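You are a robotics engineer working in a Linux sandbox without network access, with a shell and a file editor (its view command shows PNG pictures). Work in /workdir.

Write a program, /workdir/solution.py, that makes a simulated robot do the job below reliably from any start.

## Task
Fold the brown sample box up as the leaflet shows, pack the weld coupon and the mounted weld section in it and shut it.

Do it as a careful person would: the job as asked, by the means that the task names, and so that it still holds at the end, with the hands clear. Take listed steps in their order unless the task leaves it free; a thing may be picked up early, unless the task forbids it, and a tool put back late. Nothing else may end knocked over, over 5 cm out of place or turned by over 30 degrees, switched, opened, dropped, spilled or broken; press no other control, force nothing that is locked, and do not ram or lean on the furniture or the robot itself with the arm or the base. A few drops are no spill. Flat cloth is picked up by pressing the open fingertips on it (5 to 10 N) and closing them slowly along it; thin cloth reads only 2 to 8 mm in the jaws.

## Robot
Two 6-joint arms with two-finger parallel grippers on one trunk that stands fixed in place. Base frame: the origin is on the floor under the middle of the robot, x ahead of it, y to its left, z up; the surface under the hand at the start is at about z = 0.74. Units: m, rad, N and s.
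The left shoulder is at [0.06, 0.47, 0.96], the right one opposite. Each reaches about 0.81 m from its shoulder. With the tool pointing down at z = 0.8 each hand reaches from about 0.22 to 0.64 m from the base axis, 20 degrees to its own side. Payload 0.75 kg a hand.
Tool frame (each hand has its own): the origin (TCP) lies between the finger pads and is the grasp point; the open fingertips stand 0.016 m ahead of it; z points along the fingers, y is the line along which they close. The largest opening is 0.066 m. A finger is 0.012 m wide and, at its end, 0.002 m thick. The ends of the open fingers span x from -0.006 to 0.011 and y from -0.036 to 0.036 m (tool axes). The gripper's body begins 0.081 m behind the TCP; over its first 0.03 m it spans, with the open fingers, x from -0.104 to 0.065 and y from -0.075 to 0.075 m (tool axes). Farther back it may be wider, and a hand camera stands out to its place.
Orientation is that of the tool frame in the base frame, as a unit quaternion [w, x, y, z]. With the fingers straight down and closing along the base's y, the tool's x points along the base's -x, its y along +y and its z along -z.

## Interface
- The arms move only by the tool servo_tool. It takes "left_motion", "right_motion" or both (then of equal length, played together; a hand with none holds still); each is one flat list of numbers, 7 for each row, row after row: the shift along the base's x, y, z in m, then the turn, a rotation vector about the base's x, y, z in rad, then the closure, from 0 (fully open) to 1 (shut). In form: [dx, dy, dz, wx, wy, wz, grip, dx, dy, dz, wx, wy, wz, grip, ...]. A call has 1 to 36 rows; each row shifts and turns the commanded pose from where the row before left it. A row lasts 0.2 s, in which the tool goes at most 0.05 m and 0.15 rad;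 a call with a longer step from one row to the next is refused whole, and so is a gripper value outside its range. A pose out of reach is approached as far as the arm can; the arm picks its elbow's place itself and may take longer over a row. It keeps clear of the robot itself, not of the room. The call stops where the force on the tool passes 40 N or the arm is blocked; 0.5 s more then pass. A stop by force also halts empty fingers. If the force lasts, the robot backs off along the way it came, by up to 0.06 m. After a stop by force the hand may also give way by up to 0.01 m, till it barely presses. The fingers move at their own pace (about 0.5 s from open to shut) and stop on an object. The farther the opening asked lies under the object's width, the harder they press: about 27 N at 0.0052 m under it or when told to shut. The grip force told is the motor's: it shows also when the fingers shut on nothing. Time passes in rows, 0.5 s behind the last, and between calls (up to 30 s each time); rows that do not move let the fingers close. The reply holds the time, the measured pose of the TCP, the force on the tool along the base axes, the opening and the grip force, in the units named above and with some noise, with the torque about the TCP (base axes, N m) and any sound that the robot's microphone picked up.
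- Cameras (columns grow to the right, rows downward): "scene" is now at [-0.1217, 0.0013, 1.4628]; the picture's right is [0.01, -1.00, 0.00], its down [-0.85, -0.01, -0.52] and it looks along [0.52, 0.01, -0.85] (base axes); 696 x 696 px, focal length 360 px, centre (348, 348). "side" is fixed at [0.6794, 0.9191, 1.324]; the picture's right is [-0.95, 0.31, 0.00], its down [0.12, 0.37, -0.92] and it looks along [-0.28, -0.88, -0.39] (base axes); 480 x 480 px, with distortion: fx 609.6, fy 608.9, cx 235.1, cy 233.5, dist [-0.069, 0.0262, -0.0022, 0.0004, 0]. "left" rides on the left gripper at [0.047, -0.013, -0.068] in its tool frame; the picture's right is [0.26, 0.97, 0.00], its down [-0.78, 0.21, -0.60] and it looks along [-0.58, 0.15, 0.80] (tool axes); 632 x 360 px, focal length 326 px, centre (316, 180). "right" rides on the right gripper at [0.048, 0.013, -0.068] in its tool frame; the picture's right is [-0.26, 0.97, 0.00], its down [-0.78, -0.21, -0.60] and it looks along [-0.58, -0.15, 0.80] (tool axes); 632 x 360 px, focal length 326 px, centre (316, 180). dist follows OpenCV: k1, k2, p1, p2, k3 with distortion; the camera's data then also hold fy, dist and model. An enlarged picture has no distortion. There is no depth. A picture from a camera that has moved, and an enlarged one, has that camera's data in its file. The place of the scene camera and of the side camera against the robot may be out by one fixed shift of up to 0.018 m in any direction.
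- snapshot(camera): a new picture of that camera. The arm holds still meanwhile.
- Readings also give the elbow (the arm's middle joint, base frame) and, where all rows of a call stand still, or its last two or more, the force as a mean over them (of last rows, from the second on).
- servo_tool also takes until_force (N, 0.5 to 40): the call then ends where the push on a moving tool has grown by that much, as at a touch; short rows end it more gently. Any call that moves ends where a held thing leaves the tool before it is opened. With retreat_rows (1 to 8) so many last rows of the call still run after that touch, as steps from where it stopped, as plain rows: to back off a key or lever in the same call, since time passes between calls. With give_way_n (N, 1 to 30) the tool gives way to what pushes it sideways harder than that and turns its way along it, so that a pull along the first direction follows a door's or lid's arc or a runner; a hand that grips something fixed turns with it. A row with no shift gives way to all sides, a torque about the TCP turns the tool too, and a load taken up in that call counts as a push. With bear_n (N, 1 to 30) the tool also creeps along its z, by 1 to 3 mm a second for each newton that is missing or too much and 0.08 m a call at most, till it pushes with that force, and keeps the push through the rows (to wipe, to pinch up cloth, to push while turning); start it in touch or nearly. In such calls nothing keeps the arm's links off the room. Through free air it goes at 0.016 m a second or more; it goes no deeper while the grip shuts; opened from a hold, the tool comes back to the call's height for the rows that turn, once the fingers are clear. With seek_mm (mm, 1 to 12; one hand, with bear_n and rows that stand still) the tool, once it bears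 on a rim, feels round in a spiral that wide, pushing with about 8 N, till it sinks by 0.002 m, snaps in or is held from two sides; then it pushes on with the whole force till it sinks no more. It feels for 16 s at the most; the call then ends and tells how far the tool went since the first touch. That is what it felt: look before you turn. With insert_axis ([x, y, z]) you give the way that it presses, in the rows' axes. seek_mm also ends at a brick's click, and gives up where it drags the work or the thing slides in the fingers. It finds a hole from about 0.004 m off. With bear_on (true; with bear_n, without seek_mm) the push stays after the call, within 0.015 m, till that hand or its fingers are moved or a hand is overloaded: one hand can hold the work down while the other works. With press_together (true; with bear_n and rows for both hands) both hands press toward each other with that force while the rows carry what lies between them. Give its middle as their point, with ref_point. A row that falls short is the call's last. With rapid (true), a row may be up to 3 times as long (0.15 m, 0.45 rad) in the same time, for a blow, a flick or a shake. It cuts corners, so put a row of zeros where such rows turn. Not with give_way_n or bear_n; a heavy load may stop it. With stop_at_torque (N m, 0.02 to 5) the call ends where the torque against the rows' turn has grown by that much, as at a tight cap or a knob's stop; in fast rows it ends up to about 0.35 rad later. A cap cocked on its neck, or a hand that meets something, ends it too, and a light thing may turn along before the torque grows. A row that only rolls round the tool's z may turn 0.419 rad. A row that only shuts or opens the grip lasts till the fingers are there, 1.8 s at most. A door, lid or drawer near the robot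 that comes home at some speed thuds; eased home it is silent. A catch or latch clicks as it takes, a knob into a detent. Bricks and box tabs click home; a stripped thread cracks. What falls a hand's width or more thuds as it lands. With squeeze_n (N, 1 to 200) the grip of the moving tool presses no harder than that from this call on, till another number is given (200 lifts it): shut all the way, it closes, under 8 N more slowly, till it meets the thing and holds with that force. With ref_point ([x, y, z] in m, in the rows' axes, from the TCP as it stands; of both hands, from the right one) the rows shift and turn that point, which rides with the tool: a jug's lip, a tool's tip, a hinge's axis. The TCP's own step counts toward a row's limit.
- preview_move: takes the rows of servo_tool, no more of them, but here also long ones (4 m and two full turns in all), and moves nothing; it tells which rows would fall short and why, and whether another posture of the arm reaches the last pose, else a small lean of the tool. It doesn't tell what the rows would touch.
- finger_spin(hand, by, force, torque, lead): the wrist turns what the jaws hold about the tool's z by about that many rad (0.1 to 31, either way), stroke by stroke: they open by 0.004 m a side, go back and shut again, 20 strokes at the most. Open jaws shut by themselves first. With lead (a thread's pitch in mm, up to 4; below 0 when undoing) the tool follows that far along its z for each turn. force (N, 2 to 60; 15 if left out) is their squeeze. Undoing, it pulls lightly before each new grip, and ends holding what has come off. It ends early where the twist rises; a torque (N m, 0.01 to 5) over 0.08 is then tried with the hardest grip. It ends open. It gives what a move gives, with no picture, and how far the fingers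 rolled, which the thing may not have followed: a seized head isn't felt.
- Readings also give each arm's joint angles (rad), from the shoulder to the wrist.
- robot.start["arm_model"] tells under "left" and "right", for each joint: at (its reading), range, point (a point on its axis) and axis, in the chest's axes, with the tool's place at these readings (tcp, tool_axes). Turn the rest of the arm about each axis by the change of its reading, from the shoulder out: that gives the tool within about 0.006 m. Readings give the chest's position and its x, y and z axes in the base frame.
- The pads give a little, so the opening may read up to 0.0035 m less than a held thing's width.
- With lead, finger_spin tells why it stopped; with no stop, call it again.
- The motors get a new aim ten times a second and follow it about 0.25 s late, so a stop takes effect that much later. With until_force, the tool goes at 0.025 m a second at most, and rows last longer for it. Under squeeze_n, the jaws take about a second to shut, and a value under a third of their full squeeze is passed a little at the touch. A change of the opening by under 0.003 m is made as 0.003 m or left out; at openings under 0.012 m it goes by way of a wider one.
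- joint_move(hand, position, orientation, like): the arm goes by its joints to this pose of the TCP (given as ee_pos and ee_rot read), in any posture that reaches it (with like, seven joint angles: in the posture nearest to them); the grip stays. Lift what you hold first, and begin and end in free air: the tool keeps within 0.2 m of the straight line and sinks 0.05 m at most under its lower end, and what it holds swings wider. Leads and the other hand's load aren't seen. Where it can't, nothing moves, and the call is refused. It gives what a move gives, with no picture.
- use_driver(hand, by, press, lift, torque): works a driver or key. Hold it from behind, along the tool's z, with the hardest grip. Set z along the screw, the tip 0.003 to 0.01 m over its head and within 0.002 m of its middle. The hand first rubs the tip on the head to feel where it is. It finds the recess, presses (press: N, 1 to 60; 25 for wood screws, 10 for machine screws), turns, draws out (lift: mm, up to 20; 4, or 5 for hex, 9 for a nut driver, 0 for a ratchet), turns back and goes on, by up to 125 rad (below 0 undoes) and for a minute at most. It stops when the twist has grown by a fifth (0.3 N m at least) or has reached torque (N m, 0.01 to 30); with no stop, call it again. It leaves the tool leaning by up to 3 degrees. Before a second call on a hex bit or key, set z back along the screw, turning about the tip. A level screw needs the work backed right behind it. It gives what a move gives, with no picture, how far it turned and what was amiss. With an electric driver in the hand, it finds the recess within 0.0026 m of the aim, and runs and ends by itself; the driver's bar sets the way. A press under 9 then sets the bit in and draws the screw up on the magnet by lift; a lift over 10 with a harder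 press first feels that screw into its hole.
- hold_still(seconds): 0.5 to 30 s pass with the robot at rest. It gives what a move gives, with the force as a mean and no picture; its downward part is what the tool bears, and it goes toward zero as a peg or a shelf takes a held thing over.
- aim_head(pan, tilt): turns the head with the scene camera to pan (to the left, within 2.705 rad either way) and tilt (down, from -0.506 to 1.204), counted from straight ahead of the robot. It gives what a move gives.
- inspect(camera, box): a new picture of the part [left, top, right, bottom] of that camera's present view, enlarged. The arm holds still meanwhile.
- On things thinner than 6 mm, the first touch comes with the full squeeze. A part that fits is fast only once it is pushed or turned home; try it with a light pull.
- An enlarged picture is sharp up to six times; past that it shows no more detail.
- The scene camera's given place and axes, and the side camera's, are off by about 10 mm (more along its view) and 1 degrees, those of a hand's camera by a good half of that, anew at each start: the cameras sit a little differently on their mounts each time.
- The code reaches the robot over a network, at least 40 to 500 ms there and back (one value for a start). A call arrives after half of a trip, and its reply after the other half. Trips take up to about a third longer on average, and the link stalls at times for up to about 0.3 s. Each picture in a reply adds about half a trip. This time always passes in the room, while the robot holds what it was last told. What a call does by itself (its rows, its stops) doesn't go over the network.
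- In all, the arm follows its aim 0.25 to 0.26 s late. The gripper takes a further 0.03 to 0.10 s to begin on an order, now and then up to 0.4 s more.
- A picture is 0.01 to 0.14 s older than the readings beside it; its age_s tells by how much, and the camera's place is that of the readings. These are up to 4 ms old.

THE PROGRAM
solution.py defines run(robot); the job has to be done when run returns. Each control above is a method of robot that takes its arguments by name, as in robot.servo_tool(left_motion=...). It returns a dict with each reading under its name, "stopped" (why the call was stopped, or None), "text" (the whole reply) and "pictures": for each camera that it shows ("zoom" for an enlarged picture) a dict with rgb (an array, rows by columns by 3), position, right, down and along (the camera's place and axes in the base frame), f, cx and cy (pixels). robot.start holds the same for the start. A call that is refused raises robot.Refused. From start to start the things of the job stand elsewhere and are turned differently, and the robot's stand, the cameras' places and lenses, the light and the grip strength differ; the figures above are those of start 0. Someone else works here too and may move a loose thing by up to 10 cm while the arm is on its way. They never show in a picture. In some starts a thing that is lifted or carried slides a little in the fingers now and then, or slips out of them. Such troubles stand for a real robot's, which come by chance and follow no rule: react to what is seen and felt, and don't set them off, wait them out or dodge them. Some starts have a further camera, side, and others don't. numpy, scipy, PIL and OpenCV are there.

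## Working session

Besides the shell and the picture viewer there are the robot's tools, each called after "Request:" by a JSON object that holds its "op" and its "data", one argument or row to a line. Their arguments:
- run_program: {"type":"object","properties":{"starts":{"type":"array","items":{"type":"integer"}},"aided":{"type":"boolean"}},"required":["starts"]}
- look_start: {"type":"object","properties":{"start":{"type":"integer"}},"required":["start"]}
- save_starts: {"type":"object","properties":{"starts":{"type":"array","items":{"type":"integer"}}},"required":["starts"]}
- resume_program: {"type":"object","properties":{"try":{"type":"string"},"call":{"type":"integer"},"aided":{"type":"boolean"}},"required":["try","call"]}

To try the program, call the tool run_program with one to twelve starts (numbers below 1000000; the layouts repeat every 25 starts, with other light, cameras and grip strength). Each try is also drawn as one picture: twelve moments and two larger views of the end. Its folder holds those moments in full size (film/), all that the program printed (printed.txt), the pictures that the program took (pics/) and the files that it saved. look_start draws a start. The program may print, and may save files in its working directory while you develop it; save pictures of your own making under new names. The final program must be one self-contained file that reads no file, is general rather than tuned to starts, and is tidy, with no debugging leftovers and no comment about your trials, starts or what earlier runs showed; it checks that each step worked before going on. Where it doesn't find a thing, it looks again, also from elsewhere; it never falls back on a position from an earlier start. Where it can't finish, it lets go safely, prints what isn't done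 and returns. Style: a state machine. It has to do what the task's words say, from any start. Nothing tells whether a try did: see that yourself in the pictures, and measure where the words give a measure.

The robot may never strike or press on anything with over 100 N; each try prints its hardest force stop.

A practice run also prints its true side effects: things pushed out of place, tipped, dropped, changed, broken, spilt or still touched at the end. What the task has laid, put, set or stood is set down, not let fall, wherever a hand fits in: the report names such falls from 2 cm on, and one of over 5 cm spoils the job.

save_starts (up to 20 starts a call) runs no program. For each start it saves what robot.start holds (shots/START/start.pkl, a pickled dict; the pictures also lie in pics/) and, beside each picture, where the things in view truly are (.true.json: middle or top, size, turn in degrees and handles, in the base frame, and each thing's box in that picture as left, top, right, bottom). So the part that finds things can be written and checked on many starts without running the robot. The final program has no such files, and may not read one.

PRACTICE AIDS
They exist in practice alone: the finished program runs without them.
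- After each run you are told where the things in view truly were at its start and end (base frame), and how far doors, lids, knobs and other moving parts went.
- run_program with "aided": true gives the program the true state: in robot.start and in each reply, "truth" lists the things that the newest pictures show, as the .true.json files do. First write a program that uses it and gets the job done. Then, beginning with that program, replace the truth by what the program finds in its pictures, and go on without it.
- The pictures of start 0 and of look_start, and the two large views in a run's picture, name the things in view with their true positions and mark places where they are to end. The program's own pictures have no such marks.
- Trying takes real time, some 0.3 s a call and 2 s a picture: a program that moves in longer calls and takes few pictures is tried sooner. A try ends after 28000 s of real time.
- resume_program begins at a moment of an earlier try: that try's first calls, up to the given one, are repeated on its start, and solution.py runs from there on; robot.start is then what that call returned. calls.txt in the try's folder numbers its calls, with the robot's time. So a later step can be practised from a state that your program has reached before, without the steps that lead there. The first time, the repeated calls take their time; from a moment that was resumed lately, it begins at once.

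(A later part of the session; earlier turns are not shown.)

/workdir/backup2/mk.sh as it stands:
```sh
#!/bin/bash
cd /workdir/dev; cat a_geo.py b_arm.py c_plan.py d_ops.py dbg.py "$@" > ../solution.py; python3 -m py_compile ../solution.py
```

```bash
cd /workdir/dev; cat scan.sh; cat mk.sh; ./scan.sh 062 2>&1 | head -120
```

```text
cd /workdir/runs; date; for r in $1_*; do echo "== $r"; grep -n "^[a-zA-Z]\|NEAR\|MOVED\|AGAIN\|MISSING\|Nudge\|SeatTabs\|seek" $r/out.txt | grep -v "done: the box is" | cut -c1-130; grep "  do " $r/out.txt | awk '{k=$5; if($5!="Drag"&&$5!="Carry")k=$5" "$6" "$7; sub(/ [0-9.]+$/,"",k); c[k]++} END{for(k in c) if(c[k]>1) printf "%s x%d, ",k,c[k]; print ""}'; done
#!/bin/bash
cd /workdir/dev; cat [a-j]_*.py "$@" > ../solution.py; python3 -m py_compile ../solution.py
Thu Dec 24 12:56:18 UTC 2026
== 062_start109
Drag x5, Carry x9, Transfer weld coupon x2, Transfer mounted weld x2, 
== 062_start126
RaiseLid lid x2, Drag x2, Carry x10, Transfer weld coupon x2, Transfer mounted weld x2, 
== 062_start127
RaiseLid lid x2, Drag x2, Carry x10, Transfer mounted weld x2, 
== 062_start128
RaiseLid lid x3, Carry x10, Transfer weld coupon x2, 
== 062_start129
Carry x9, Transfer weld coupon x2, Transfer mounted weld x2, 
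== 062_start130
176:  wrist 206 weld coupon MOVED err 74
RaiseLid lid x2, Carry x11, Transfer weld coupon x3, Transfer mounted weld x2, 
== 062_start131
586:  wrist 638 mounted weld section MOVED err 53
Drag x2, Carry x12, Transfer mounted weld x3, 
== 062_start132
104:move the box: stopped in row 19 (left hand): the force on the tool passed its limit at 40 N (the readings are from after the s
Drag x2, RaiseLid lid x2, Carry x12, 
== 062_start133
81:move the box: stopped in row 10 (left hand): the force on the tool passed its limit at 40 N (the readings are from after the st
Drag x4, Carry x11, Transfer weld coupon x2, Transfer mounted weld x2, 
== 062_start135
Drag x2, Carry x11, 
== 062_start136
614:weld coupon: stopped in row 14 (left hand): the held thing left the tool; the commanded pose is now the measured one
Carry x12, Transfer weld coupon x3, Transfer mounted weld x2, 
== 062_start140
Carry x10, 
```

```bash
cd /workdir; ls; ls tries 2>/dev/null | tail -30; wc -l dev/[a-j]_*.py
```

```text
__pycache__
backup
backup2
backup3
backup4
backup5
dev
pics
runs
shots
solution.py
start0
   356 dev/a_geo.py
   190 dev/b_arm.py
   291 dev/c_plan.py
   738 dev/d_ops.py
   145 dev/e_see.py
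   199 dev/f_room.py
   134 dev/g_cal.py
   128 dev/h_box.py
   166 dev/i_eyes.py
   246 dev/j_main.py
  2593 total
```

```bash
cd /workdir/runs; sed -n 85,125p 062_start132/out.txt | cut -c1-260; echo ......; sed -n 62,100p 062_start133/out.txt | cut -c1-260
```

```text
111 meet_edge r[4 318 0] e[3 -10 0] F[2 3 2] | l[-3 104 4] e[-3 1 -1] F[-1 -3 23]  
112 meet_edge r[4 317 0] e[3 1 1] F[9 19 17] | l[-3 103 4] e[-3 0 -1] F[-1 -4 21] box=(487,44,161.0,0) 
113 perform r[9 224 142] e[5 -3 -9] F[3 6 0] lid=57.7 fl=3.1 
114 perform   
115 perform r[7 227 145] e[3 0 -6] F[-1 -3 -2] | l[-3 103 4] e[-3 0 -1] F[0 0 23]  
116 let_go r[8 277 161] e[1 0 -3] F[-3 -6 0] lid=23.6 fl=1.3 
117 let_go l[-2 104 22] e[1 1 -2] F[-8 5 -3] box=(486,45,161.0,0) 
118 leave r[8 277 161] e[1 0 -3] F[-3 -5 -1] | l[-4 104 120] e[-1 1 0] F[-1 1 -3]  
119 travel r[37 543 271] e[1 0 -3] F[-3 -2 0] | l[329 -283 272] e[1 -2 -2] F[-4 -1 2]  
  look 121 (484,49,161)  lid=24 | err(-0,0,-0.1) 
  do 121 t=219 cpu=29 Drag move the box 0.4 (484,49,161) ->(384,19,211) l dir180 tilt20 q[-30 53 67 6 41 -15] | r dir0 tilt0 q[47 59 51 0 70 111] |
122 travel l[-60 -159 104] e[0 -1 -1] F[7 -1 1] | r[-2 103 103] e[-2 -3 0] F[4 8 -1]  
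124 touch l[-60 -160 13] e[0 -2 0] F[-1 -1 2] | r[-1 105 10] e[-1 -1 -1] F[-1 0 2]  
125 settle l[-60 -160 11] e[0 -2 -1] F[-1 -1 2] | r[0 106 9] e[0 0 -2] F[-1 -1 1]  
126 touch l[-59 -160 5] e[1 -2 -1] F[6 -2 3] | r[0 106 3] e[0 0 -2] F[-1 -3 2] box=(487,45,161.0,0) 
127 touch l[-61 -160 5] e[-1 -2 1] F[8 -2 6] | r[0 106 2] e[0 0 0] F[2 4 3] box=(487,44,160.0,0) 
128 touch l[-62 -160 5] e[-2 -2 4] F[8 -3 8] | r[0 106 2] e[0 0 3] F[3 7 7] box=(488,44,160.0,0) 
129 perform l[-62 -160 5] e[-2 -2 0] F[9 -2 6] | r[0 106 2] e[0 0 0] F[0 -2 8]  
130 perform l[131 -113 5] e[-62 -52 0] F[0 2 4] | r[-19 89 7] e[3 -15 5] F[4 10 2] box=(424,35,-164.0,0) stopped in row 19 (left hand): the force on the tool passed its limit at 40 N (the readings are from after the stop); the commanded pose is now the measure
move the box: stopped in row 19 (left hand): the force on the tool passed its limit at 40 N (the readings are from after the stop); the commanded pose is now the measured one
131 give_up l[130 -115 5] e[-1 -1 0] F[0 1 1] | r[-19 89 8] e[0 0 0] F[5 9 3] box=(424,37,-164.0,0) 
132 let_go l[128 -118 23] e[-1 -3 -2] F[-3 2 -5] | r[-18 91 16] e[1 2 -11] F[-1 -1 -4] box=(425,37,-164.0,0) 
133 leave l[-110 -147 118] e[-4 0 -2] F[0 1 -3] | r[-41 98 100] e[4 1 -20] F[4 1 -2]  
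134 travel l[-110 -405 272] e[-3 0 -2] F[-1 1 0] | r[331 315 263] e[4 -1 -11] F[-4 0 2]  
135 home l[-110 -405 272] e[-3 -1 -2] F[-1 1 2] | r[330 315 264] e[3 -1 -10] F[0 -1 1]  
  look 137 (422,42,196)   | err(0,-1,-0.1) 
  do 137 t=257 cpu=33 Drag move the box 0.3 (422,42,196) ->(384,19,211) l dir0 tilt0 q[-35 38 94 0 48 129] | r dir0 tilt0 q[47 58 53 0 69 -104] |
138 travel l[-59 -160 102] e[1 -2 -1] F[4 -4 0] | r[1 106 105] e[1 0 2] F[6 3 1]  
139 travel l[-60 -158 102] e[0 0 -1] F[4 -5 1] | r[1 106 105] e[1 0 2] F[6 4 0]  
141 touch l[-59 -160 10] e[1 -2 0] F[-1 1 2] | r[2 106 11] e[2 0 1] F[2 0 2]  
142 settle l[-58 -160 8] e[2 -2 -3] F[1 -3 1] | r[0 105 10] e[0 -1 -1] F[-1 0 1]  
143 touch l[-58 -159 4] e[2 -1 -1] F[2 -3 2] | r[0 106 4] e[0 0 0] F[5 3 2]  
144 touch l[-59 -159 3] e[1 -1 1] F[3 -4 4] | r[-1 106 2] e[-1 0 0] F[5 3 2]  
145 touch l[-60 -159 2] e[0 -1 4] F[5 -6 10] | r[-2 106 2] e[-2 0 3] F[9 5 7] box=(426,37,-164.0,0) 
146 perform l[-60 -158 2] e[0 0 0] F[4 -5 5] | r[-3 106 2] e[-3 0 0] F[6 5 7]  
147 perform l[34 -150 2] e[-4 6 0] F[-5 0 7] | r[-3 112 2] e[-8 -1 0] F[-5 -4 9] box=(398,14,-148.0,0) 
148 let_go l[44 -147 29] e[11 4 -4] F[-1 0 -3] | r[-6 116 31] e[-2 4 -1] F[-1 -1 -4] box=(397,10,-146.0,0) 
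149 leave l[-40 -155 115] e[11 -2 -5] F[0 1 -3] | r[-20 114 119] e[-1 5 -1] F[-1 0 -3]  
150 travel l[-94 -404 270] e[13 0 -4] F[-1 2 1] | r[305 323 276] e[-22 6 2] F[-4 1 1]  
151 travel l[-94 -404 270] e[13 0 -4] F[-1 2 0] | r[325 321 272] e[-2 5 -2] F[-4 1 2]  
152 home l[-95 -404 269] e[12 0 -5] F[0 0 1] | r[327 322 273] e[0 6 -1] F[0 0 2]  
......
87 meet_edge r[2 320 0] e[0 1 1] F[0 9 0] | l[-1 104 1] e[-1 1 -1] F[-2 3 17]  
88 perform r[2 232 162] e[0 3 -1] F[1 6 5] lid=56.8 fl=3.2 box=(403,-24,-159.0,0) 
89 perform   
90 perform r[3 229 163] e[1 -1 0] F[2 0 -2] | l[-1 104 1] e[-1 1 -1] F[0 -3 24] lid=22.2 fl=1.2 
91 let_go r[4 281 181] e[1 2 -2] F[-2 0 -3]  
92 let_go l[-1 103 19] e[0 -1 -2] F[-2 5 -3] box=(402,-22,-159.0,0) 
93 leave r[3 281 182] e[0 2 -1] F[-3 0 -2] | l[-1 104 118] e[0 1 -2] F[0 2 -3]  
94 travel r[265 353 274] e[-1 0 0] F[-3 0 1] | l[-42 -465 273] e[-1 0 -1] F[-2 3 2]  
  look 96 (393,-26,201)  lid=22 | err(0,0,0.1) 
  do 96 t=182 cpu=24 Drag move the box 1.5 (393,-26,201) ->(473,-86,151) r dir0 tilt0 q[43 46 78 0 56 -113] | l dir180 tilt38 q[-61 41 100 55 48 12] |
97 travel r[-2 107 101] e[-2 1 -1] F[2 1 1] | l[-60 -160 103] e[0 -2 -3] F[1 -3 1]  
99 touch r[2 109 8] e[2 3 -3] F[0 -1 3] | l[-60 -157 13] e[0 1 -1] F[0 -4 3]  
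100 settle r[3 108 8] e[3 2 -3] F[6 3 1] | l[-60 -156 12] e[0 2 -2] F[0 2 0]  
101 touch r[1 107 3] e[1 1 -2] F[5 3 1] | l[-60 -154 10] e[0 4 2] F[0 0 2]  
102 touch r[0 106 2] e[0 0 0] F[4 2 2] | l[-60 -155 6] e[0 3 1] F[0 0 1]  
103 touch r[0 106 2] e[0 0 3] F[7 3 6] | l[-60 -155 5] e[0 3 3] F[1 -3 5]  
104 touch l[-61 -155 5] e[-1 3 6] F[3 -5 11]  
105 perform l[-61 -155 5] e[-1 3 0] F[3 -3 7] | r[0 107 2] e[0 1 0] F[5 3 7]  
106 perform l[-168 -106 2] e[57 -168 -3] F[-3 5 -1] | r[1 108 2] e[-38 -11 0] F[3 1 3] box=(407,-23,-161.0,0) stopped in row 10 (left hand): the force on the tool passed its limit at 40 N (the readings are from after the stop); the commanded pose is now the me
move the box: stopped in row 10 (left hand): the force on the tool passed its limit at 40 N (the readings are from after the stop); the commanded pose is now the measured one
107 give_up r[1 108 2] e[0 0 0] F[4 1 1] | l[-168 -106 2] e[0 0 0] F[-2 3 0]  
108 let_go r[2 109 20] e[0 1 -3] F[-1 0 -3] | l[-166 -109 19] e[2 -3 -3] F[-3 5 -4]  
109 leave r[17 58 116] e[0 1 -4] F[-1 -1 -3] | l[75 -211 117] e[2 -1 -3] F[-2 -1 -3]  
110 travel r[15 393 271] e[-2 0 -3] F[-2 -2 1] | l[430 -341 270] e[3 1 -4] F[-3 -1 0]  
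111 home l[430 -344 271] e[3 -2 -3] F[0 0 0]  
  look 113 (398,-26,198)   | err(0,-0,0.0) 
  do 113 t=224 cpu=27 Drag move the box 0.9 (398,-26,198) ->(473,-86,151) l dir-135 tilt20 q[-65 42 88 18 63 -95] | r dir0 tilt0 q[43 46 79 0 56 -110] |
114 travel l[63 -157 107] e[3 1 2] F[0 -4 1] | r[0 105 100] e[0 -1 -3] F[5 3 1]  
116 touch l[63 -159 14] e[3 -1 2] F[0 1 2] | r[1 105 9] e[1 -1 -2] F[-1 -2 2]  
117 settle l[60 -158 11] e[0 0 -1] F[0 -1 2] | r[1 106 9] e[1 0 -2] F[3 2 2]  
118 touch l[60 -158 5] e[0 0 -1] F[0 -4 2] | r[1 108 3] e[1 2 -2] F[5 3 1]  
119 touch l[60 -157 4] e[0 1 0] F[1 -7 8] | r[0 108 2] e[0 2 0] F[5 3 5] box=(408,-23,-161.0,0) 
120 touch l[59 -157 3] e[-1 1 3] F[2 -9 12] | r[-2 108 2] e[-2 2 3] F[6 3 10] box=(409,-23,-161.0,0) 
121 perform l[59 -157 3] e[-1 1 0] F[1 -5 6] | r[-2 108 2] e[-2 2 0] F[5 3 5]  
122 perform l[-166 -46 3] e[-13 3 0] F[6 -11 7] | r[43 128 2] e[-8 -2 0] F[-5 1 7] lid=23.1 box=(445,-55,165.0,0) 
123 let_go l[-166 -47 25] e[1 -1 -9] F[-2 5 -4] | r[49 119 31] e[7 -9 -1] F[-1 0 -4] box=(444,-53,164.0,0) 
124 leave l[15 -170 113] e[-1 -1 -7] F[-1 0 -2] | r[42 103 114] e[12 0 -6] F[-1 0 -3]  
125 travel l[427 -341 268] e[0 0 -6] F[-3 -1 1] | r[31 392 273] e[14 -1 -1] F[-2 -3 0]  
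126 home l[427 -343 268] e[0 -2 -6] F[0 -1 1] | r[26 391 270] e[9 -2 -4] F[0 0 2]  
```

```bash
cd /workdir/dev; cat d_ops.py
```

```text
# ---------------------------------------------------------------- the moves that the jobs are made of

VERTICAL = np.diag([0.0, 0.0, 1.0])
CREASE, UPRIGHT = 1.4, 92


class Hands(Body):
    def __init__(self, robot):
        super().__init__(robot)
        self.room, self.card = Room(), np.zeros((1, 3))

    def work_at(self, place, box, room):
        for arm in self.arms.values():
            arm.work = place
        self.room, self.card = room, place.world(box.cloud())

    def clearance(self, hand, steps, grip):
        gap, points, obstacle = np.inf, hand_points(grip), np.vstack([self.card, *(thing.points for thing in self.room.things)])
        for q in steps:
            p, R = forward(hand, q)[:2]
            gap = min(gap, self.room.gap(points @ R.T + p), self.room.gap(forearm(hand, q)) - 0.04,
                      hand_gap(grip, (obstacle - p) @ R), (points @ R[2]).min() + p[2] - TABLE)
        return gap

    def travel(self, goals):
        """Takes the arms to these joint angles and grips, arching the shoulder as far as is needed to pass over things."""
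        ways = {}
        for hand, (goal, grip) in goals.items():
            arm = self.arms[hand]
            start = inverse(hand, *arm.goal)
            routes = []
            for arch in (0, 0.15, 0.3, 0.45):
                up = np.array([0, -arch, 0, 0, 0, 0])
                route = [start + (goal - start) * share + up for share in (0.1, 0.9) if arch] + [goal]
                routes.append((min(0.04, self.clearance(hand, joint_steps([start, *route])[1:-1:2], grip)) - 0.01 * arch, route))
                if routes[-1][0] > 0.03:
                    break
            ways[hand] = arm.joint_way(max(routes, key=lambda r: r[0])[1], grip)
        self.move(ways)
        self.expect_free(goals, 0.06)

    def expect_free(self, hands, within):
        for hand in hands:
            if np.linalg.norm(self.arms[hand].error) > within:
                raise Trouble(f"the {hand} hand has been held up on its way")

    def ferry(self, hand, stroke, held, margin):
        """Carries a held item, its corners given in the tool's axes, to above this stroke: round tall things and low over the rest."""
        arm, work = self.arms[hand], self.arms[hand].work
        way = [dict(to=arm.aim, R=work.R.T @ arm.goal[1]),
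               *arm.joint_way([inverse(hand, work.world(stroke.tcps[0] + UP * 0.04), work.R @ stroke.R)], arm.grip)]
        places, shares = np.array([[*w["to"][:2], TABLE + 0.026] for w in way]), np.linspace(0, 1, len(way))[:, None]
        inward = unit(-work.world(places) * [1, 1, 0]) @ work.R * np.minimum(1, 4 * np.minimum(shares, 1 - shares))
        low = [thing for thing in self.room.things if thing.corners[:, 2].max() < TABLE + 0.05]
        tall = self.room.without(*low)

        def crowded(bulge):
            gaps = [min(tall.gap(work.world(at + (hand_points(0.4) - arm.point) @ w["R"].T)), tall.gap(work.world(at[None])) - 0.045)
                    for at, w in zip(places + bulge * inward, way)]
            return np.sum(np.maximum(0, 0.025 - np.array(gaps)) ** 2)

        places += min((0, 0.02, 0.04, 0.07, 0.1, 0.14, -0.04), key=crowded) * inward
        obstacle = work.local(np.vstack([self.card, *(thing.points for thing in low)]))
        for at, w in zip(places, way):
            below = obstacle[np.linalg.norm(obstacle[:, :2] - at[:2], axis=1) < 0.06, 2].max(initial=TABLE + 0.003)
            at[2] = below + margin - (held @ w["R"][2]).min()
            while at[2] < TABLE + 0.2 and hand_gap(0.4, (obstacle - at) @ w["R"] + arm.point) < 0.008:
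                at[2] += 0.01
        self.move({hand: [dict(w, to=np.r_[places[k, :2], places[max(0, k - 1):k + 2, 2].max()], step=0.025)
                          for k, w in enumerate(way)]}, holding=True)
        self.expect_free([hand], 0.014)

    def home(self, *hands):
        hands = hands or HANDS
        self.travel({hand: (HOME[hand], self.arms[hand].grip) for hand in hands})
        astray = [hand for hand in hands if np.linalg.norm(self.arms[hand].error) > 0.004]
        if astray:
            self.move({hand: self.arms[hand].joint_way([HOME[hand] - 0.06, HOME[hand]], self.arms[hand].grip) + [{}]
                       for hand in astray})
            for hand in astray:
                self.arms[hand].register()

    def hover(self, strokes):
        goals = {}
        for hand, k in strokes.items():
            arm = self.arms[hand]
            arm.point = k.point
            goals[hand] = inverse(hand, arm.work.world(k.tcps[0] + UP * HOVER), arm.work.R @ k.R), k.grip
        self.travel(goals)

    def let_go(self, *hands, by=UP * 0.02):
        for hand in hands:
            self.arms[hand].anchor()
            self.arms[hand].bias = np.zeros(6)
        self.move({hand: [dict(push=np.zeros(3), rows=2, heading=unit(by)), dict(to=self.arms[hand].aim + by, step=0.01)]
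                   for hand in hands})

    def leave(self, *hands):
        aims = {hand: self.arms[hand].aim for hand in hands}
        self.move({hand: [dict(to=aim + UP * max(0, TABLE + HOVER + 0.02 - aim[2]))] for hand, aim in aims.items()})
        self.home(*hands)

    def free(self):
        """Opens both hands, wherever they are, and takes them home. A held item is first lowered till it rests."""
        for hand, arm in self.arms.items():
            arm.restart()
            if arm.holds_item:
                with suppress(Trouble):
                    self.move({hand: [dict(to=np.r_[arm.aim[:2], TABLE + 0.008], step=0.005)]}, holding=True, until_force=20)
                self.move({hand: [dict(grip=0.2, rows=3)]})
        self.move({hand: [dict(grip=min(arm.grip, 0.5), rows=3)] for hand, arm in self.arms.items()})
        self.leave(*HANDS)

    def touch(self, spots):
        """Lowers the fingertips till they rest on what lies at these places."""
        self.move({hand: [dict(to=at + UP * 0.03), dict(to=at + UP * 0.008, step=0.011)] for hand, at in spots.items()})
        self.expect_free(spots, 0.018)
        self.settle(*spots, within=0.0015, tries=1)
        sinking = dict(spots)
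        for depth in np.arange(-0.002, 0.018, 0.003):
            before = {hand: self.arms[hand].tip[2] for hand in sinking}
            self.move({hand: [dict(to=at - UP * depth, step=0.004, heading=-UP)] for hand, at in sinking.items()})
            sinking = {hand: at for hand, at in sinking.items()
                       if depth < 0 or self.arms[hand].error[2] < 0.002 or before[hand] - self.arms[hand].tip[2] > 0.001}
            if not sinking:
                break
        for hand in spots:
            self.arms[hand].anchor(VERTICAL)

    def press(self, hand, at, force):
        self.touch({hand: at})
        self.move({hand: [dict(push=-min(force, 18) * UP, rows=3, heading=-UP)]})
        if force > 18:
            self.move({hand: [dict(push=-np.clip(force + 19 - self.arms[hand].force[2], 12, force) * UP, rows=2)]})

    def pinch(self, hand, at):
        self.move({hand: [dict(to=at, step=0.03)]})
        self.settle(hand, within=0.002, tries=1)
        self.move({hand: [dict(grip=1.0, rows=3)]})

    def meet_edge(self, hand, way, force):
        """Slides a fingertip lightly along the table till it pushes on an edge with this force."""
        arm, hold = self.arms[hand], self.arms[other(hand)].push
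        start = arm.tip
        self.move({hand: [dict(push=-UP, heading=UP, rows=2)]})
        for share in (0.15, 0.3, 0.5, 0.75, 1, 1, 1, 1):
            gone = (arm.tip - start) @ way
            self.move({hand: [dict(to=start + way * (gone + 0.0015), heading=way, rows=2, push=force * share * way - UP)],
                       other(hand): [dict(push=hold - 0.5 * force * share * way, rows=2)]})
            if (arm.tip - start) @ way > 0.02:
                break
            if share == 1 and (arm.tip - start) @ way - gone < 0.0007:
                return
        raise Trouble("the fingertip found no edge")

    def sweep(self, hand, waypoint, angles, hold, back):
        """Carries a fingertip round a crease, holds it there so that the crease sets, and goes back."""
        arm = self.arms[hand]
        for a, b in zip(angles, angles[1:]):
            self.move({hand: [waypoint(x, 1) for x in ((a + b) / 2, b)]})
            arm.correct(0.7)
        self.settle(hand, tries=6)
        self.wait(hold)
        arm.bias = arm.bias * 0.5
        self.move({hand: [waypoint(x, 0.8 - k / 5) for k, x in enumerate(np.linspace(angles[-1], back, 6)[1:])]})


# ---------------------------------------------------------------- the jobs

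PRESSING = any_roll(tool_directions((0, 15, 30, 42), 30))
FROM_THE_FRONT = [R for R in any_roll(tool_directions((50, 56), 15)) if R[1, 2] > 0.7]


def pressing(routes, boxes, touched=("floor", "lid", "back wall"), orientations=PRESSING):
    """Choices that bring the shut fingertips along one of these routes, each a list of places and a cost."""
    return Choices((Stroke(R, 0, 1.0, path + lift, cost + 1.5 * (1 + R[2, 2]))
                    for R in orientations for lift in [UP * overhang(R, 0, 1.0)] for path, cost in routes), boxes, touched)


def lifting_orientations(out):
    """Orientations in which one finger's inner face looks at an edge, leaning back from it a little."""
    for lean in (12, 20, 30):
        c, s = np.cos(rad(lean)), np.sin(rad(lean))
        face, down = UP * s - out * c, -UP * c - out * s
        for skew in (0, 14, -14, 28, -28):
            for side in (-1, 1):
                yield frame(rot(face * rad(skew)) @ down, -side * face), side, ((lean - 14) / 18) ** 2 + (skew / 28) ** 2


def ramp_orientations(axis, inward, least):
    """Orientations in which one open finger's inner face is a ramp under an edge that runs along this axis."""
    for z in tool_directions((22, 28, 35, 42, 50)):
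        face = unit(np.cross(z, axis))
        face = face * np.sign(face[2])
        lean = deg(np.arcsin(face[2]))
        if z @ inward > 0 and least <= lean <= 62:
            for side in (-1, 1):
                yield frame(z, -side * face), side, lean, max(0, (least + 20 - lean) / 16) ** 2 + 0.8 * (z @ axis) ** 2


class Slide(Job):
    """Moves the box over the table, along a way that is known to be clear."""

    name, STEPS = "move the box", 40

    def standing(self, room, place):
        return 0

    def leg(self, room, way):
        """The plan for as much of the way as can be done in one go."""
        for count in range(min(len(way), self.STEPS + 1), 1, -1):
            self.way = way[:count]
            plan = self.plan(room, *(way[k] for k in np.unique(np.linspace(0, count - 1, max(4, count // 2)).astype(int))),
                             limit=4.5 if count > 4 else WORST)
            if plan.hand:
                return plan
        return Plan()


class Drag(Slide):
    """Slides the box under the fingertips of both hands. These slip round on the card, so they turn farther than the box is to."""

    FORCE, SLIP, STEPS = 5.0, 1.3, 6

    def __init__(self, box):
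        spots = {"floor": [(0, -40), (0, 40)], "inner wall": [(-60, -158), (60, -158)], "front wall": [(0, -106)], "back wall": [(0, 106)],
                 "lid": [(0, 200)], "right side": [(115, -55), (115, 40)], "left side": [(-115, -55), (-115, 40)]}
        lying = [name for name in spots if box.frame(name)[0][2, 2] > 0.998]
        choices = pressing([(np.array([spot(*xy)]), 0) for name in lying for xy in spots[name]], [box], (*lying, "wall top"),
                           any_roll(tool_directions((0, 20, 38), 45), 45))
        super().__init__(box, choices, choices)
        self.together += crowding(np.linalg.norm(choices.paths - choices.paths[:, 0], axis=-1) - 0.12, 0.2)

    def perform(self, hands, hand, worker, holder):
        strokes, start = {hand: worker, other(hand): holder}, self.way[0]
        hands.touch({h: k.path[0] for h, k in strokes.items()})
        hands.move({h: [dict(rows=5)] for h in HANDS}, bear_n=self.FORCE)
        steps = [start.of(place) for place in self.way]
        pivot = np.mean([k.path[0] for k in strokes.values()], 0)
        ways = {h: [] for h in HANDS}
        for h in HANDS:
            tips = [step.world(pivot) + turn(2, self.SLIP * wrap(step.yaw)) @ (hands.arms[h].aim - pivot) for step in steps]
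            ways[h] = [dict(to=to, R=step.R @ strokes[h].R, rows=4, push=4 * (to - last) / (np.linalg.norm(to - last) + 0.003))
                       for step, to, last in zip(steps[1:], tips[1:], tips)] + [dict(rows=3)]
        hands.move(ways, bear_n=self.FORCE)
        for arm in hands.arms.values():
            arm.restart()
        hands.let_go(*HANDS, by=UP * 0.03)


class Carry(Slide):
    """Pinches a standing wall and slides the box by it. The jaws never lean outward, since that would open the wall's crease."""

    GRIP = 0.4

    def __init__(self, box, walls):
        strokes, pinched = [], box if box.rolled else box.folded({name: max(box.angles[name], UPRIGHT + 1) for name in walls})
        for name in walls:
            normal = pinched.frame(name)[0][:, 2]
            for along in (-0.04, 0, 0.04):
                at = pinched.point(name, PANELS[name].at(0.028, along, 0.0034 * (name == "front wall")))
                for skew in (0, 15, -15, 30, -30):
                    z = rot(normal * rad(skew)) @ -(pinched.frame(name)[0] @ PANELS[name].out)
                    strokes += [Stroke(frame(z, side * normal), 0, self.GRIP, [at], (skew / 30) ** 2) for side in (-1, 1)]
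        super().__init__(box, Choices(strokes, [box], (*walls, "wall top", "inner wall")))

    def perform(self, hands, hand, worker, holder):
        hands.pinch(hand, worker.path[0])
        steps = [self.way[0].of(place) for place in self.way]
        hands.move({hand: [dict(to=step.world(worker.path[0]) + UP * 0.002, R=step.R @ worker.R, step=0.02) for step in steps]}, holding=True)
        hands.settle(hand, within=0.003, tries=1)
        hands.move({hand: [dict(grip=self.GRIP, rows=2)]})


def sliding(box, room, way):
    """The job that takes the box farthest along this way, and its plan."""
    walls = [name for name in ("left side", "right side") if 60 < box.angles[name] < 112] + ["front wall"] * box.rolled
    if walls:
        job = Carry(box, walls)
        plan = job.leg(room, way)
        if plan.hand:
            return job, plan
    job = Drag(box)
    return job, job.leg(room, way)


class RaiseLid(Job):
    """Lifts the flap's edge by friction, so that the lid's crease sets a little folded and the box can rock on it."""

    name, TOP, FORCE = "lid", 58, 8.0

    def __init__(self, box):
        flap = PANELS["flap"]
        self.out, self.radius = flap.out, flap.length + PANELS["lid"].length
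        self.angles = np.linspace(max(0, box.angles["lid"]), self.TOP, 15)
        boxes = [box.folded({"lid": a}) for a in self.angles[::7]]
        edges = {along: np.array([b.point("flap", flap.at(flap.length, along)) for b in boxes]) for along in (-0.04, 0, 0.04)}
        workers = (Stroke(R, side, 0.0, edge + UP * (overhang(R, side, 0) - CARD / 2), cost + (along / 0.08) ** 2)
< truncated lines 301-499 >
... = [(np.array([b.point(panel.parent, at) for b in (box, self.down)]), ((a - 0.015) / 0.07) ** 2 + (k / 0.07) ** 2)
                  for a in (0.015, -0.03) for k in (-0.035, 0, 0.035)
                  for at in [PANELS[panel.parent].corners.mean(0) + UP * CARD / 2 + panel.out * a + panel.axis * k]]
        touched = (name, *(n for n, p in PANELS.items() if p.parent == name))
        super().__init__(box.creased(name, top), Choices(workers, boxes, touched), pressing(routes, [box, boxes[-1]]))

    def place(self, angle, along):
        return self.down.folded({self.name: angle}).point(self.name, self.panel.at(self.radius, along, -0.004))

    def perform(self, hands, hand, worker, holder):
        helper, out = other(hand), self.panel.out
        hands.move({helper: [dict(to=holder.path[0] + UP * 0.012)]})
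        hands.press(helper, holder.path[1], 26)
        hands.move({hand: [dict(to=worker.path[0], step=0.03)]})
        hands.settle(hand, within=0.002, tries=1)

        def waypoint(angle, load):
            force = load * CREASE * self.panel.width / self.radius * min(1, (angle - self.angles[0]) / 40)
            return dict(to=self.place(angle, worker.along), push=force * (UP * np.cos(rad(angle)) - out * np.sin(rad(angle))), rows=2)

        hands.sweep(hand, waypoint, self.angles, self.hold, self.angles[-1] * 0.55)
        hands.let_go(hand, by=out * 0.02)
        hands.let_go(helper, by=holder.path[0] - holder.path[1] + UP * 0.015)


class CreaseBack(Job):
    """Pins the back wall to the table and tips the tray up by one side, which folds the back wall's crease."""

    name, GRIP, TOP = "back wall", 0.4, 55

    def __init__(self, box):
        angles = np.r_[0, np.linspace(0, self.TOP, 6), 0.4 * self.TOP]
        boxes = [box] + [box.tipped(a) for a in angles[1:]]
        self.turns = turn(0, -rad(angles))
        workers = []
        for name, y, first, swing in product(("left side", "right side"), (-0.04, -0.02), (40, 30, 20), (self.TOP, 40)):
            side, R = PANELS[name], box.frame(name)[0]
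            path = [b.point(name, side.at(0.026) + [0, y, 0]) for b in boxes]
            leans = turn(0, rad(first - angles * swing / self.TOP))
            workers += [Stroke(leans @ frame(-R @ side.out, k * R[:, 2]), 0, [self.GRIP] + [1.0] * 6 + [self.GRIP], path,
                               (y + 0.04) * 8 + (self.TOP - swing) / 30) for k in (-1, 1)]
        routes = [(np.array([spot(x, 116)]), (x / 40) ** 2) for x in (-15, 0, 15)]
        super().__init__(box.folded({"back wall": 21}), Choices(workers, boxes, ("left side", "right side")),
                         pressing(routes, [boxes[-2]]), ((slice(0, -2), [0]),))

    def perform(self, hands, hand, worker, holder):
        hands.press(other(hand), holder.path[0], 20)
        hands.pinch(hand, worker.path[0])
        way = [dict(to=to, R=R, step=0.015, push=2.5 * T[:, 2]) for to, R, T in zip(worker.path, worker.turns, self.turns)]
        hands.move({hand: way[2:-1]}, holding=True)
        hands.wait(8)
        hands.move({hand: [*way[-3:3:-1], dict(way[-1], push=np.zeros(3))]}, holding=True)
        hands.let_go(other(hand), by=UP * 0.035)
        hands.move({hand: [dict(way[1], push=np.zeros(3)), dict(grip=self.GRIP, rows=2)],
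                    other(hand): [dict(to=holder.path[0] + [0, -0.01, 0.08], rows=5)]})
        hands.let_go(hand)


class Shut(Job):
    """One open hand strokes the lid over and ends astride its crease; the other holds the front wall, then tucks the flap in."""

    STAGES = ((43, 40, 0.11), (43, 42, 0.046), (59, 43, 0.046), (74, 44, 0.046), (87, 46, 0.046), (90, 54, 0.046), (90, 70, 0.046))
    name, ASTRIDE = "shut", (71, 81, 88)

    def __init__(self, box):
        now, lid, flap = (box.angles["back wall"], box.angles["lid"]), PANELS["lid"], PANELS["flap"]
        stages = [stage for stage in self.STAGES if sum(stage[:2]) > sum(now) + 8]
        boxes = [box, box] + [box.folded({"back wall": back, "lid": angle}) for back, angle, _ in stages]
        boxes += [box.folded({"back wall": 90, "lid": angle, "flap": box.angles["flap"] if angle < 75 else 92}) for angle in self.ASTRIDE]
        workers = []
        for R, along in product(any_roll(tool_directions((22, 30, 38)), 15), (-0.025, 0, 0.025)):
            side = np.sign(R[2, 1]) or 1
            behind = -side * OPENING * R[:, 1]
            if behind[1] > 0.046 and 0.028 < -behind[2] < 0.043 and R[1, 2] < -0.25:
                radii = [stage[2] for stage in stages] + [(behind[1] - 0.001) / np.sin(rad(angle)) for angle in self.ASTRIDE]
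                edge = box.point("lid", lid.at(lid.length, along)) - UP * 0.03
                path = [edge + [0, 0.04, 0], edge + [0, 0.005, 0]]
                path += [b.point("lid", lid.at(r, along, -0.003)) for b, r in zip(boxes[2:], radii)]
                workers.append(Stroke(R, side, 0.0, path, (along / 0.05) ** 2 + (behind[0] / 0.03) ** 2))
        ajar, half, shut = boxes[-3:]
        self.folds = np.linspace(box.angles["flap"], 108, 5)
        tuckers = []
        for x in (-0.03, 0, 0.03):
            arc = [ajar.folded({"flap": angle}).point("flap", flap.at(0.026, x, -0.003)) for angle in self.folds]
            path = [spot(x / MM, -58, 46), spot(x / MM, -135, 66), arc[0] + [0, -0.012, 0.022], *arc, spot(x / MM, arc[-1][1] / MM, 56),
                    spot(x / MM, -95, 62), half.point("lid", lid.at(0.14, x, -0.025)), shut.point("lid", lid.at(0.138, x, -0.002))]
            tuckers += [Stroke(R, 0, 1.0, path, (x / 0.06) ** 2 + 4 * (0.83 - R[1, 2])) for R in FROM_THE_FRONT]
        super().__init__(box.folded({"back wall": 88, "lid": 93, "flap": 86}), Choices(workers, boxes, ("lid", "flap", "back wall"), True),
                         Choices(tuckers, [boxes[-5], boxes[-4], *[ajar] * 6, half, half, half, shut],
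                                 ("front wall", "wall top", "inner wall", "flap", "lid")), ((slice(-6, -2), slice(0, -2)),))

    def perform(self, hands, hand, worker, holder):
        helper, forward = other(hand), np.array([0.0, -1.0, 0.0])
        hands.press(helper, holder.path[0], 20)
        hands.move({hand: [dict(to=worker.path[0], step=0.03)]})
        hands.settle(hand, within=0.003, tries=1)
        for to in worker.path[1:-4]:
            hands.move({hand: [dict(to=to, step=0.015)]})
        hands.let_go(helper, by=0.008 * forward + UP * 0.016)
        hands.move({helper: [dict(to=holder.path[1], step=0.02)]})
        hands.move({hand: [dict(to=to, step=0.005, push=-3.5 * UP) for to in worker.path[-4:-2]]})
        hands.move({helper: [dict(to=holder.path[2] + 0.03 * forward, step=0.02), dict(to=holder.path[2], step=0.015)]})
        hands.settle(*HANDS, within=0.0015, tries=1)
        for to, load in zip(holder.path[3:8], (0, 1, 3, 5, 6)):
            hands.move({helper: [dict(to=to, rows=3, push=-load * forward)], hand: [dict(push=0.7 * load * forward - 3.5 * UP, rows=3)]})
        hands.move({helper: [dict(to=holder.path[8], rows=5)], hand: [dict(to=worker.path[-2], push=4 * forward - 8 * UP, rows=5)]})
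        hands.move({helper: [dict(to=holder.path[9], push=np.zeros(3), rows=3)], hand: [dict(push=-8 * UP, rows=3)]})
        hands.move({helper: [dict(to=holder.path[10] + 0.03 * forward, step=0.02), dict(to=holder.path[10], step=0.02)]})
        hands.move({helper: [dict(to=holder.path[11], step=0.008), dict(push=-15 * UP, rows=3)]})
        hands.wait(8)
        hands.let_go(hand, by=UP * 0.03 - 0.01 * forward)
        hands.let_go(helper)
        hands.wait(3)


class Transfer(Job):
    """Picks an item up from the table and sets it down at one of these targets: places in the box's frame, each with a cost."""

    def __init__(self, box, item, loose, targets, base):
        self.name, self.item, self.loose, self.base, self.picking = item.name, item, loose, base, {}
        self.grip, self.targets = 0.2 if item.round else 0.36, [place for place, _ in targets]
        turns = product(range(0, 360, 30), [0]) if item.round else product((0, 180), (0, 15, -15, 30, -30))
        self.grasps = [(turn(2, rad(yaw)) @ turn(1, rad(tilt)) @ frame(-UP, np.array([0.0, 1.0, 0.0])), turn(2, rad(skew)),
                        min(2, (tilt / 30) ** 2) + (skew / 20) ** 2) for yaw, skew in turns for tilt in (0, 15, -15, 30, -30, 40, -40, 48, -48)]
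        super().__init__(box, Choices((Stroke(place.R @ R, 0, self.grip, [place.p + UP * (base + 0.006 + overhang(R, 0, 0))], cost)
                                       for R, *_ in self.grasps for place, cost in targets), [box], ("floor",)))

    def picks(self, place):
        """The ways to take hold of the item with the box standing here."""
        source, beside = place.of(self.item.place), [place.local(item.solid.points) for item in self.loose if item is not self.item]
        return Choices((Stroke(source.R @ skew @ R, 0, 0.0, [source.p + UP * (TABLE + 0.006 + overhang(R, 0, 0))], cost)
                        for R, skew, cost in self.grasps), [Box(self.outcome.angles, [*self.outcome.load, *beside])], ("floor",))

    def flight(self, place):
        """For each target, the cost of having to lift the item over the raised lid."""
        lines = np.linspace(place.local(self.item.place.p), [target.p for target in self.targets], 12)[..., :2]
        near = cdist(lines.reshape(-1, 2), self.sweep[self.sweep[:, 2] > TABLE + 0.06, :2]) < 0.055
        return 1.6 * near.any(1).reshape(12, -1).any(0)

    def plan(self, room, place, limit=WORST):
        best, picks, puts = Plan(), None, self.workers
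        standing = self.standing(room, place) if self.base > TABLE else 0
        for hand in HANDS if standing < limit else ():
            if hand not in self.picking:
                self.picking[hand] = self.picks(place).costs(hand, [place], room.without(*(item.solid for item in self.loose)))[0]
            putting = puts.costs(hand, [place], self.room(room), limit - standing - self.picking[hand].min())[0]
            total = self.picking[hand][:, None] + putting.reshape(-1, len(self.targets)) + standing
            if total.min() < limit:
                total += self.flight(place)
            while total.min() < limit:
                picks = picks or self.picks(place)
                i, k = np.unravel_index(total.argmin(), total.shape)
                j = i * len(self.targets) + k
                if not picks.checked[i]:
                    total[i] += picks.check_box(i)
                elif not puts.checked[j]:
                    total[i, k] += puts.check_box(j)
                else:
                    limit = total[i, k]
                    best = Plan(limit, hand, picks.strokes[i])
                    best.worker.put, best.target = puts.strokes[j], self.targets[k]
            picks = None
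        return best

    def room(self, room):
        return room.without(self.item.solid)

    def moved(self, place, plan):
        return [Item(self.name, place.then(plan.target), self.base)]

    def lines_up(self, eyes, plan):
        """Comes down over the item and shifts the grasp to where the hand's camera shows it."""
        arm, grasp = eyes.hands.arms[plan.hand], plan.worker
        eyes.hands.move({plan.hand: [dict(to=grasp.path[0] + UP * 0.035, step=0.03), {}, {}]})
        shift = align(self.item, *eyes.hand_view(plan.hand))
        if shift is not None:
            self.item = Item(self.name, Place(*(self.item.place.p + shift)[:2], self.item.place.yaw))
            grasp.path = grasp.path + shift @ arm.work.R
        return shift is not None

    def perform(self, hands, hand, worker, holder):
        arm = hands.arms[hand]
        hands.move({hand: [dict(to=worker.path[0] + UP * 0.03), dict(to=worker.path[0] + UP * 0.004, step=0.012)]})
        hands.expect_free([hand], 0.008)
        hands.settle(hand, within=0.002, tries=2)
        hands.move({hand: [dict(to=worker.path[0], step=0.004), dict(grip=1.0, rows=5)]})
        if not arm.holds_item:
            raise Trouble(f"the {self.name} is not in the jaws")
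        self.set_down(hands, hand, worker, worker.put, 0.013)

    def set_down(self, hands, hand, grasp, stroke, margin):
        hands.ferry(hand, stroke, (hands.arms[hand].work.local(self.item.corners) - grasp.path[0]) @ grasp.R, margin)
        hands.settle(hand, within=0.002, tries=1)
        hands.touch({hand: stroke.path[0]})
        if not hands.arms[hand].holds_item:
            raise Trouble(f"the {self.name} slipped out of the jaws")
        hands.move({hand: [dict(grip=stroke.grip, rows=3)]})
        hands.let_go(hand)

    def give_up(self, hands, plan):
        hands.let_go(plan.hand)
        if hands.arms[plan.hand].holds_item:
            self.set_down(hands, plan.hand, plan.worker, plan.worker, 0.03)


def packing(box, item, loose):
    """Sets an item on one half of the box's floor, clear of where the flap and the wings come down and of what lies there already."""
    targets = []
    for yaw, x, y in product(rad(np.arange(0, 360, 30)), (-1, 1), (-1, 1)):
        half = Item(item.name, Place(0, 0, yaw)).corners.max(0) + 0.004 * item.round
        place = Place(x * (0.068 - half[0]), 0.006 + y * (0.05 - half[1]), yaw)
        gap = min((Item(item.name, place).solid.distance(points).min() for points in box.load), default=1)
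        targets.append((gap, place, 0.3 * (y < 0)))
    least = min(0.008, max(gap for gap, *_ in targets))
    return Transfer(box, item, loose, [target for gap, *target in targets if gap >= least], TABLE + CARD)


class Nudge(Job):
    """Presses on an item that lies too near a wall, at this place in the box's frame, and slides it toward the floor's middle."""

    optional = True

    def __init__(self, box, name, place):
        self.name, self.item, corners = f"nudge the {name}", name, Item(name, place).corners - STOWAGE_MIDDLE
        inward = np.maximum(0, -corners.min(0) - STOWAGE + 0.014) - np.maximum(0, corners.max(0) - STOWAGE + 0.014)
        top, self.target = place.p + UP * (TABLE + CARD + SIZES[name][2]), Place(*(place.p + inward)[:2], place.yaw)
        routes = [(np.array([spot(x, y)]), 0) for x in (-45, 0, 45) for y in (-30, 10, 50)]
        routes += [(np.array([[*points.mean(0)[:2], points[:, 2].max() + 0.006]]), 1) for points in box.load]
        super().__init__(box, pressing([(np.array([top, top + inward * [1, 1, 0]]), 0)], [box, box]),
                         pressing([route for route in routes if np.linalg.norm(route[0] - top) > 0.08], [box]))

    def moved(self, place, plan):
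        return [Item(self.item, place.then(self.target), TABLE + CARD)]

    def perform(self, hands, hand, worker, holder):
        hands.press(other(hand), holder.path[0], 18)
        hands.press(hand, worker.path[0], 12)
        way = worker.path[1] - worker.path[0]
        hands.move({hand: [dict(to=hands.arms[hand].aim + way, step=0.004, push=6 * unit(way) - 12 * UP)]})
        hands.let_go(*HANDS)
```

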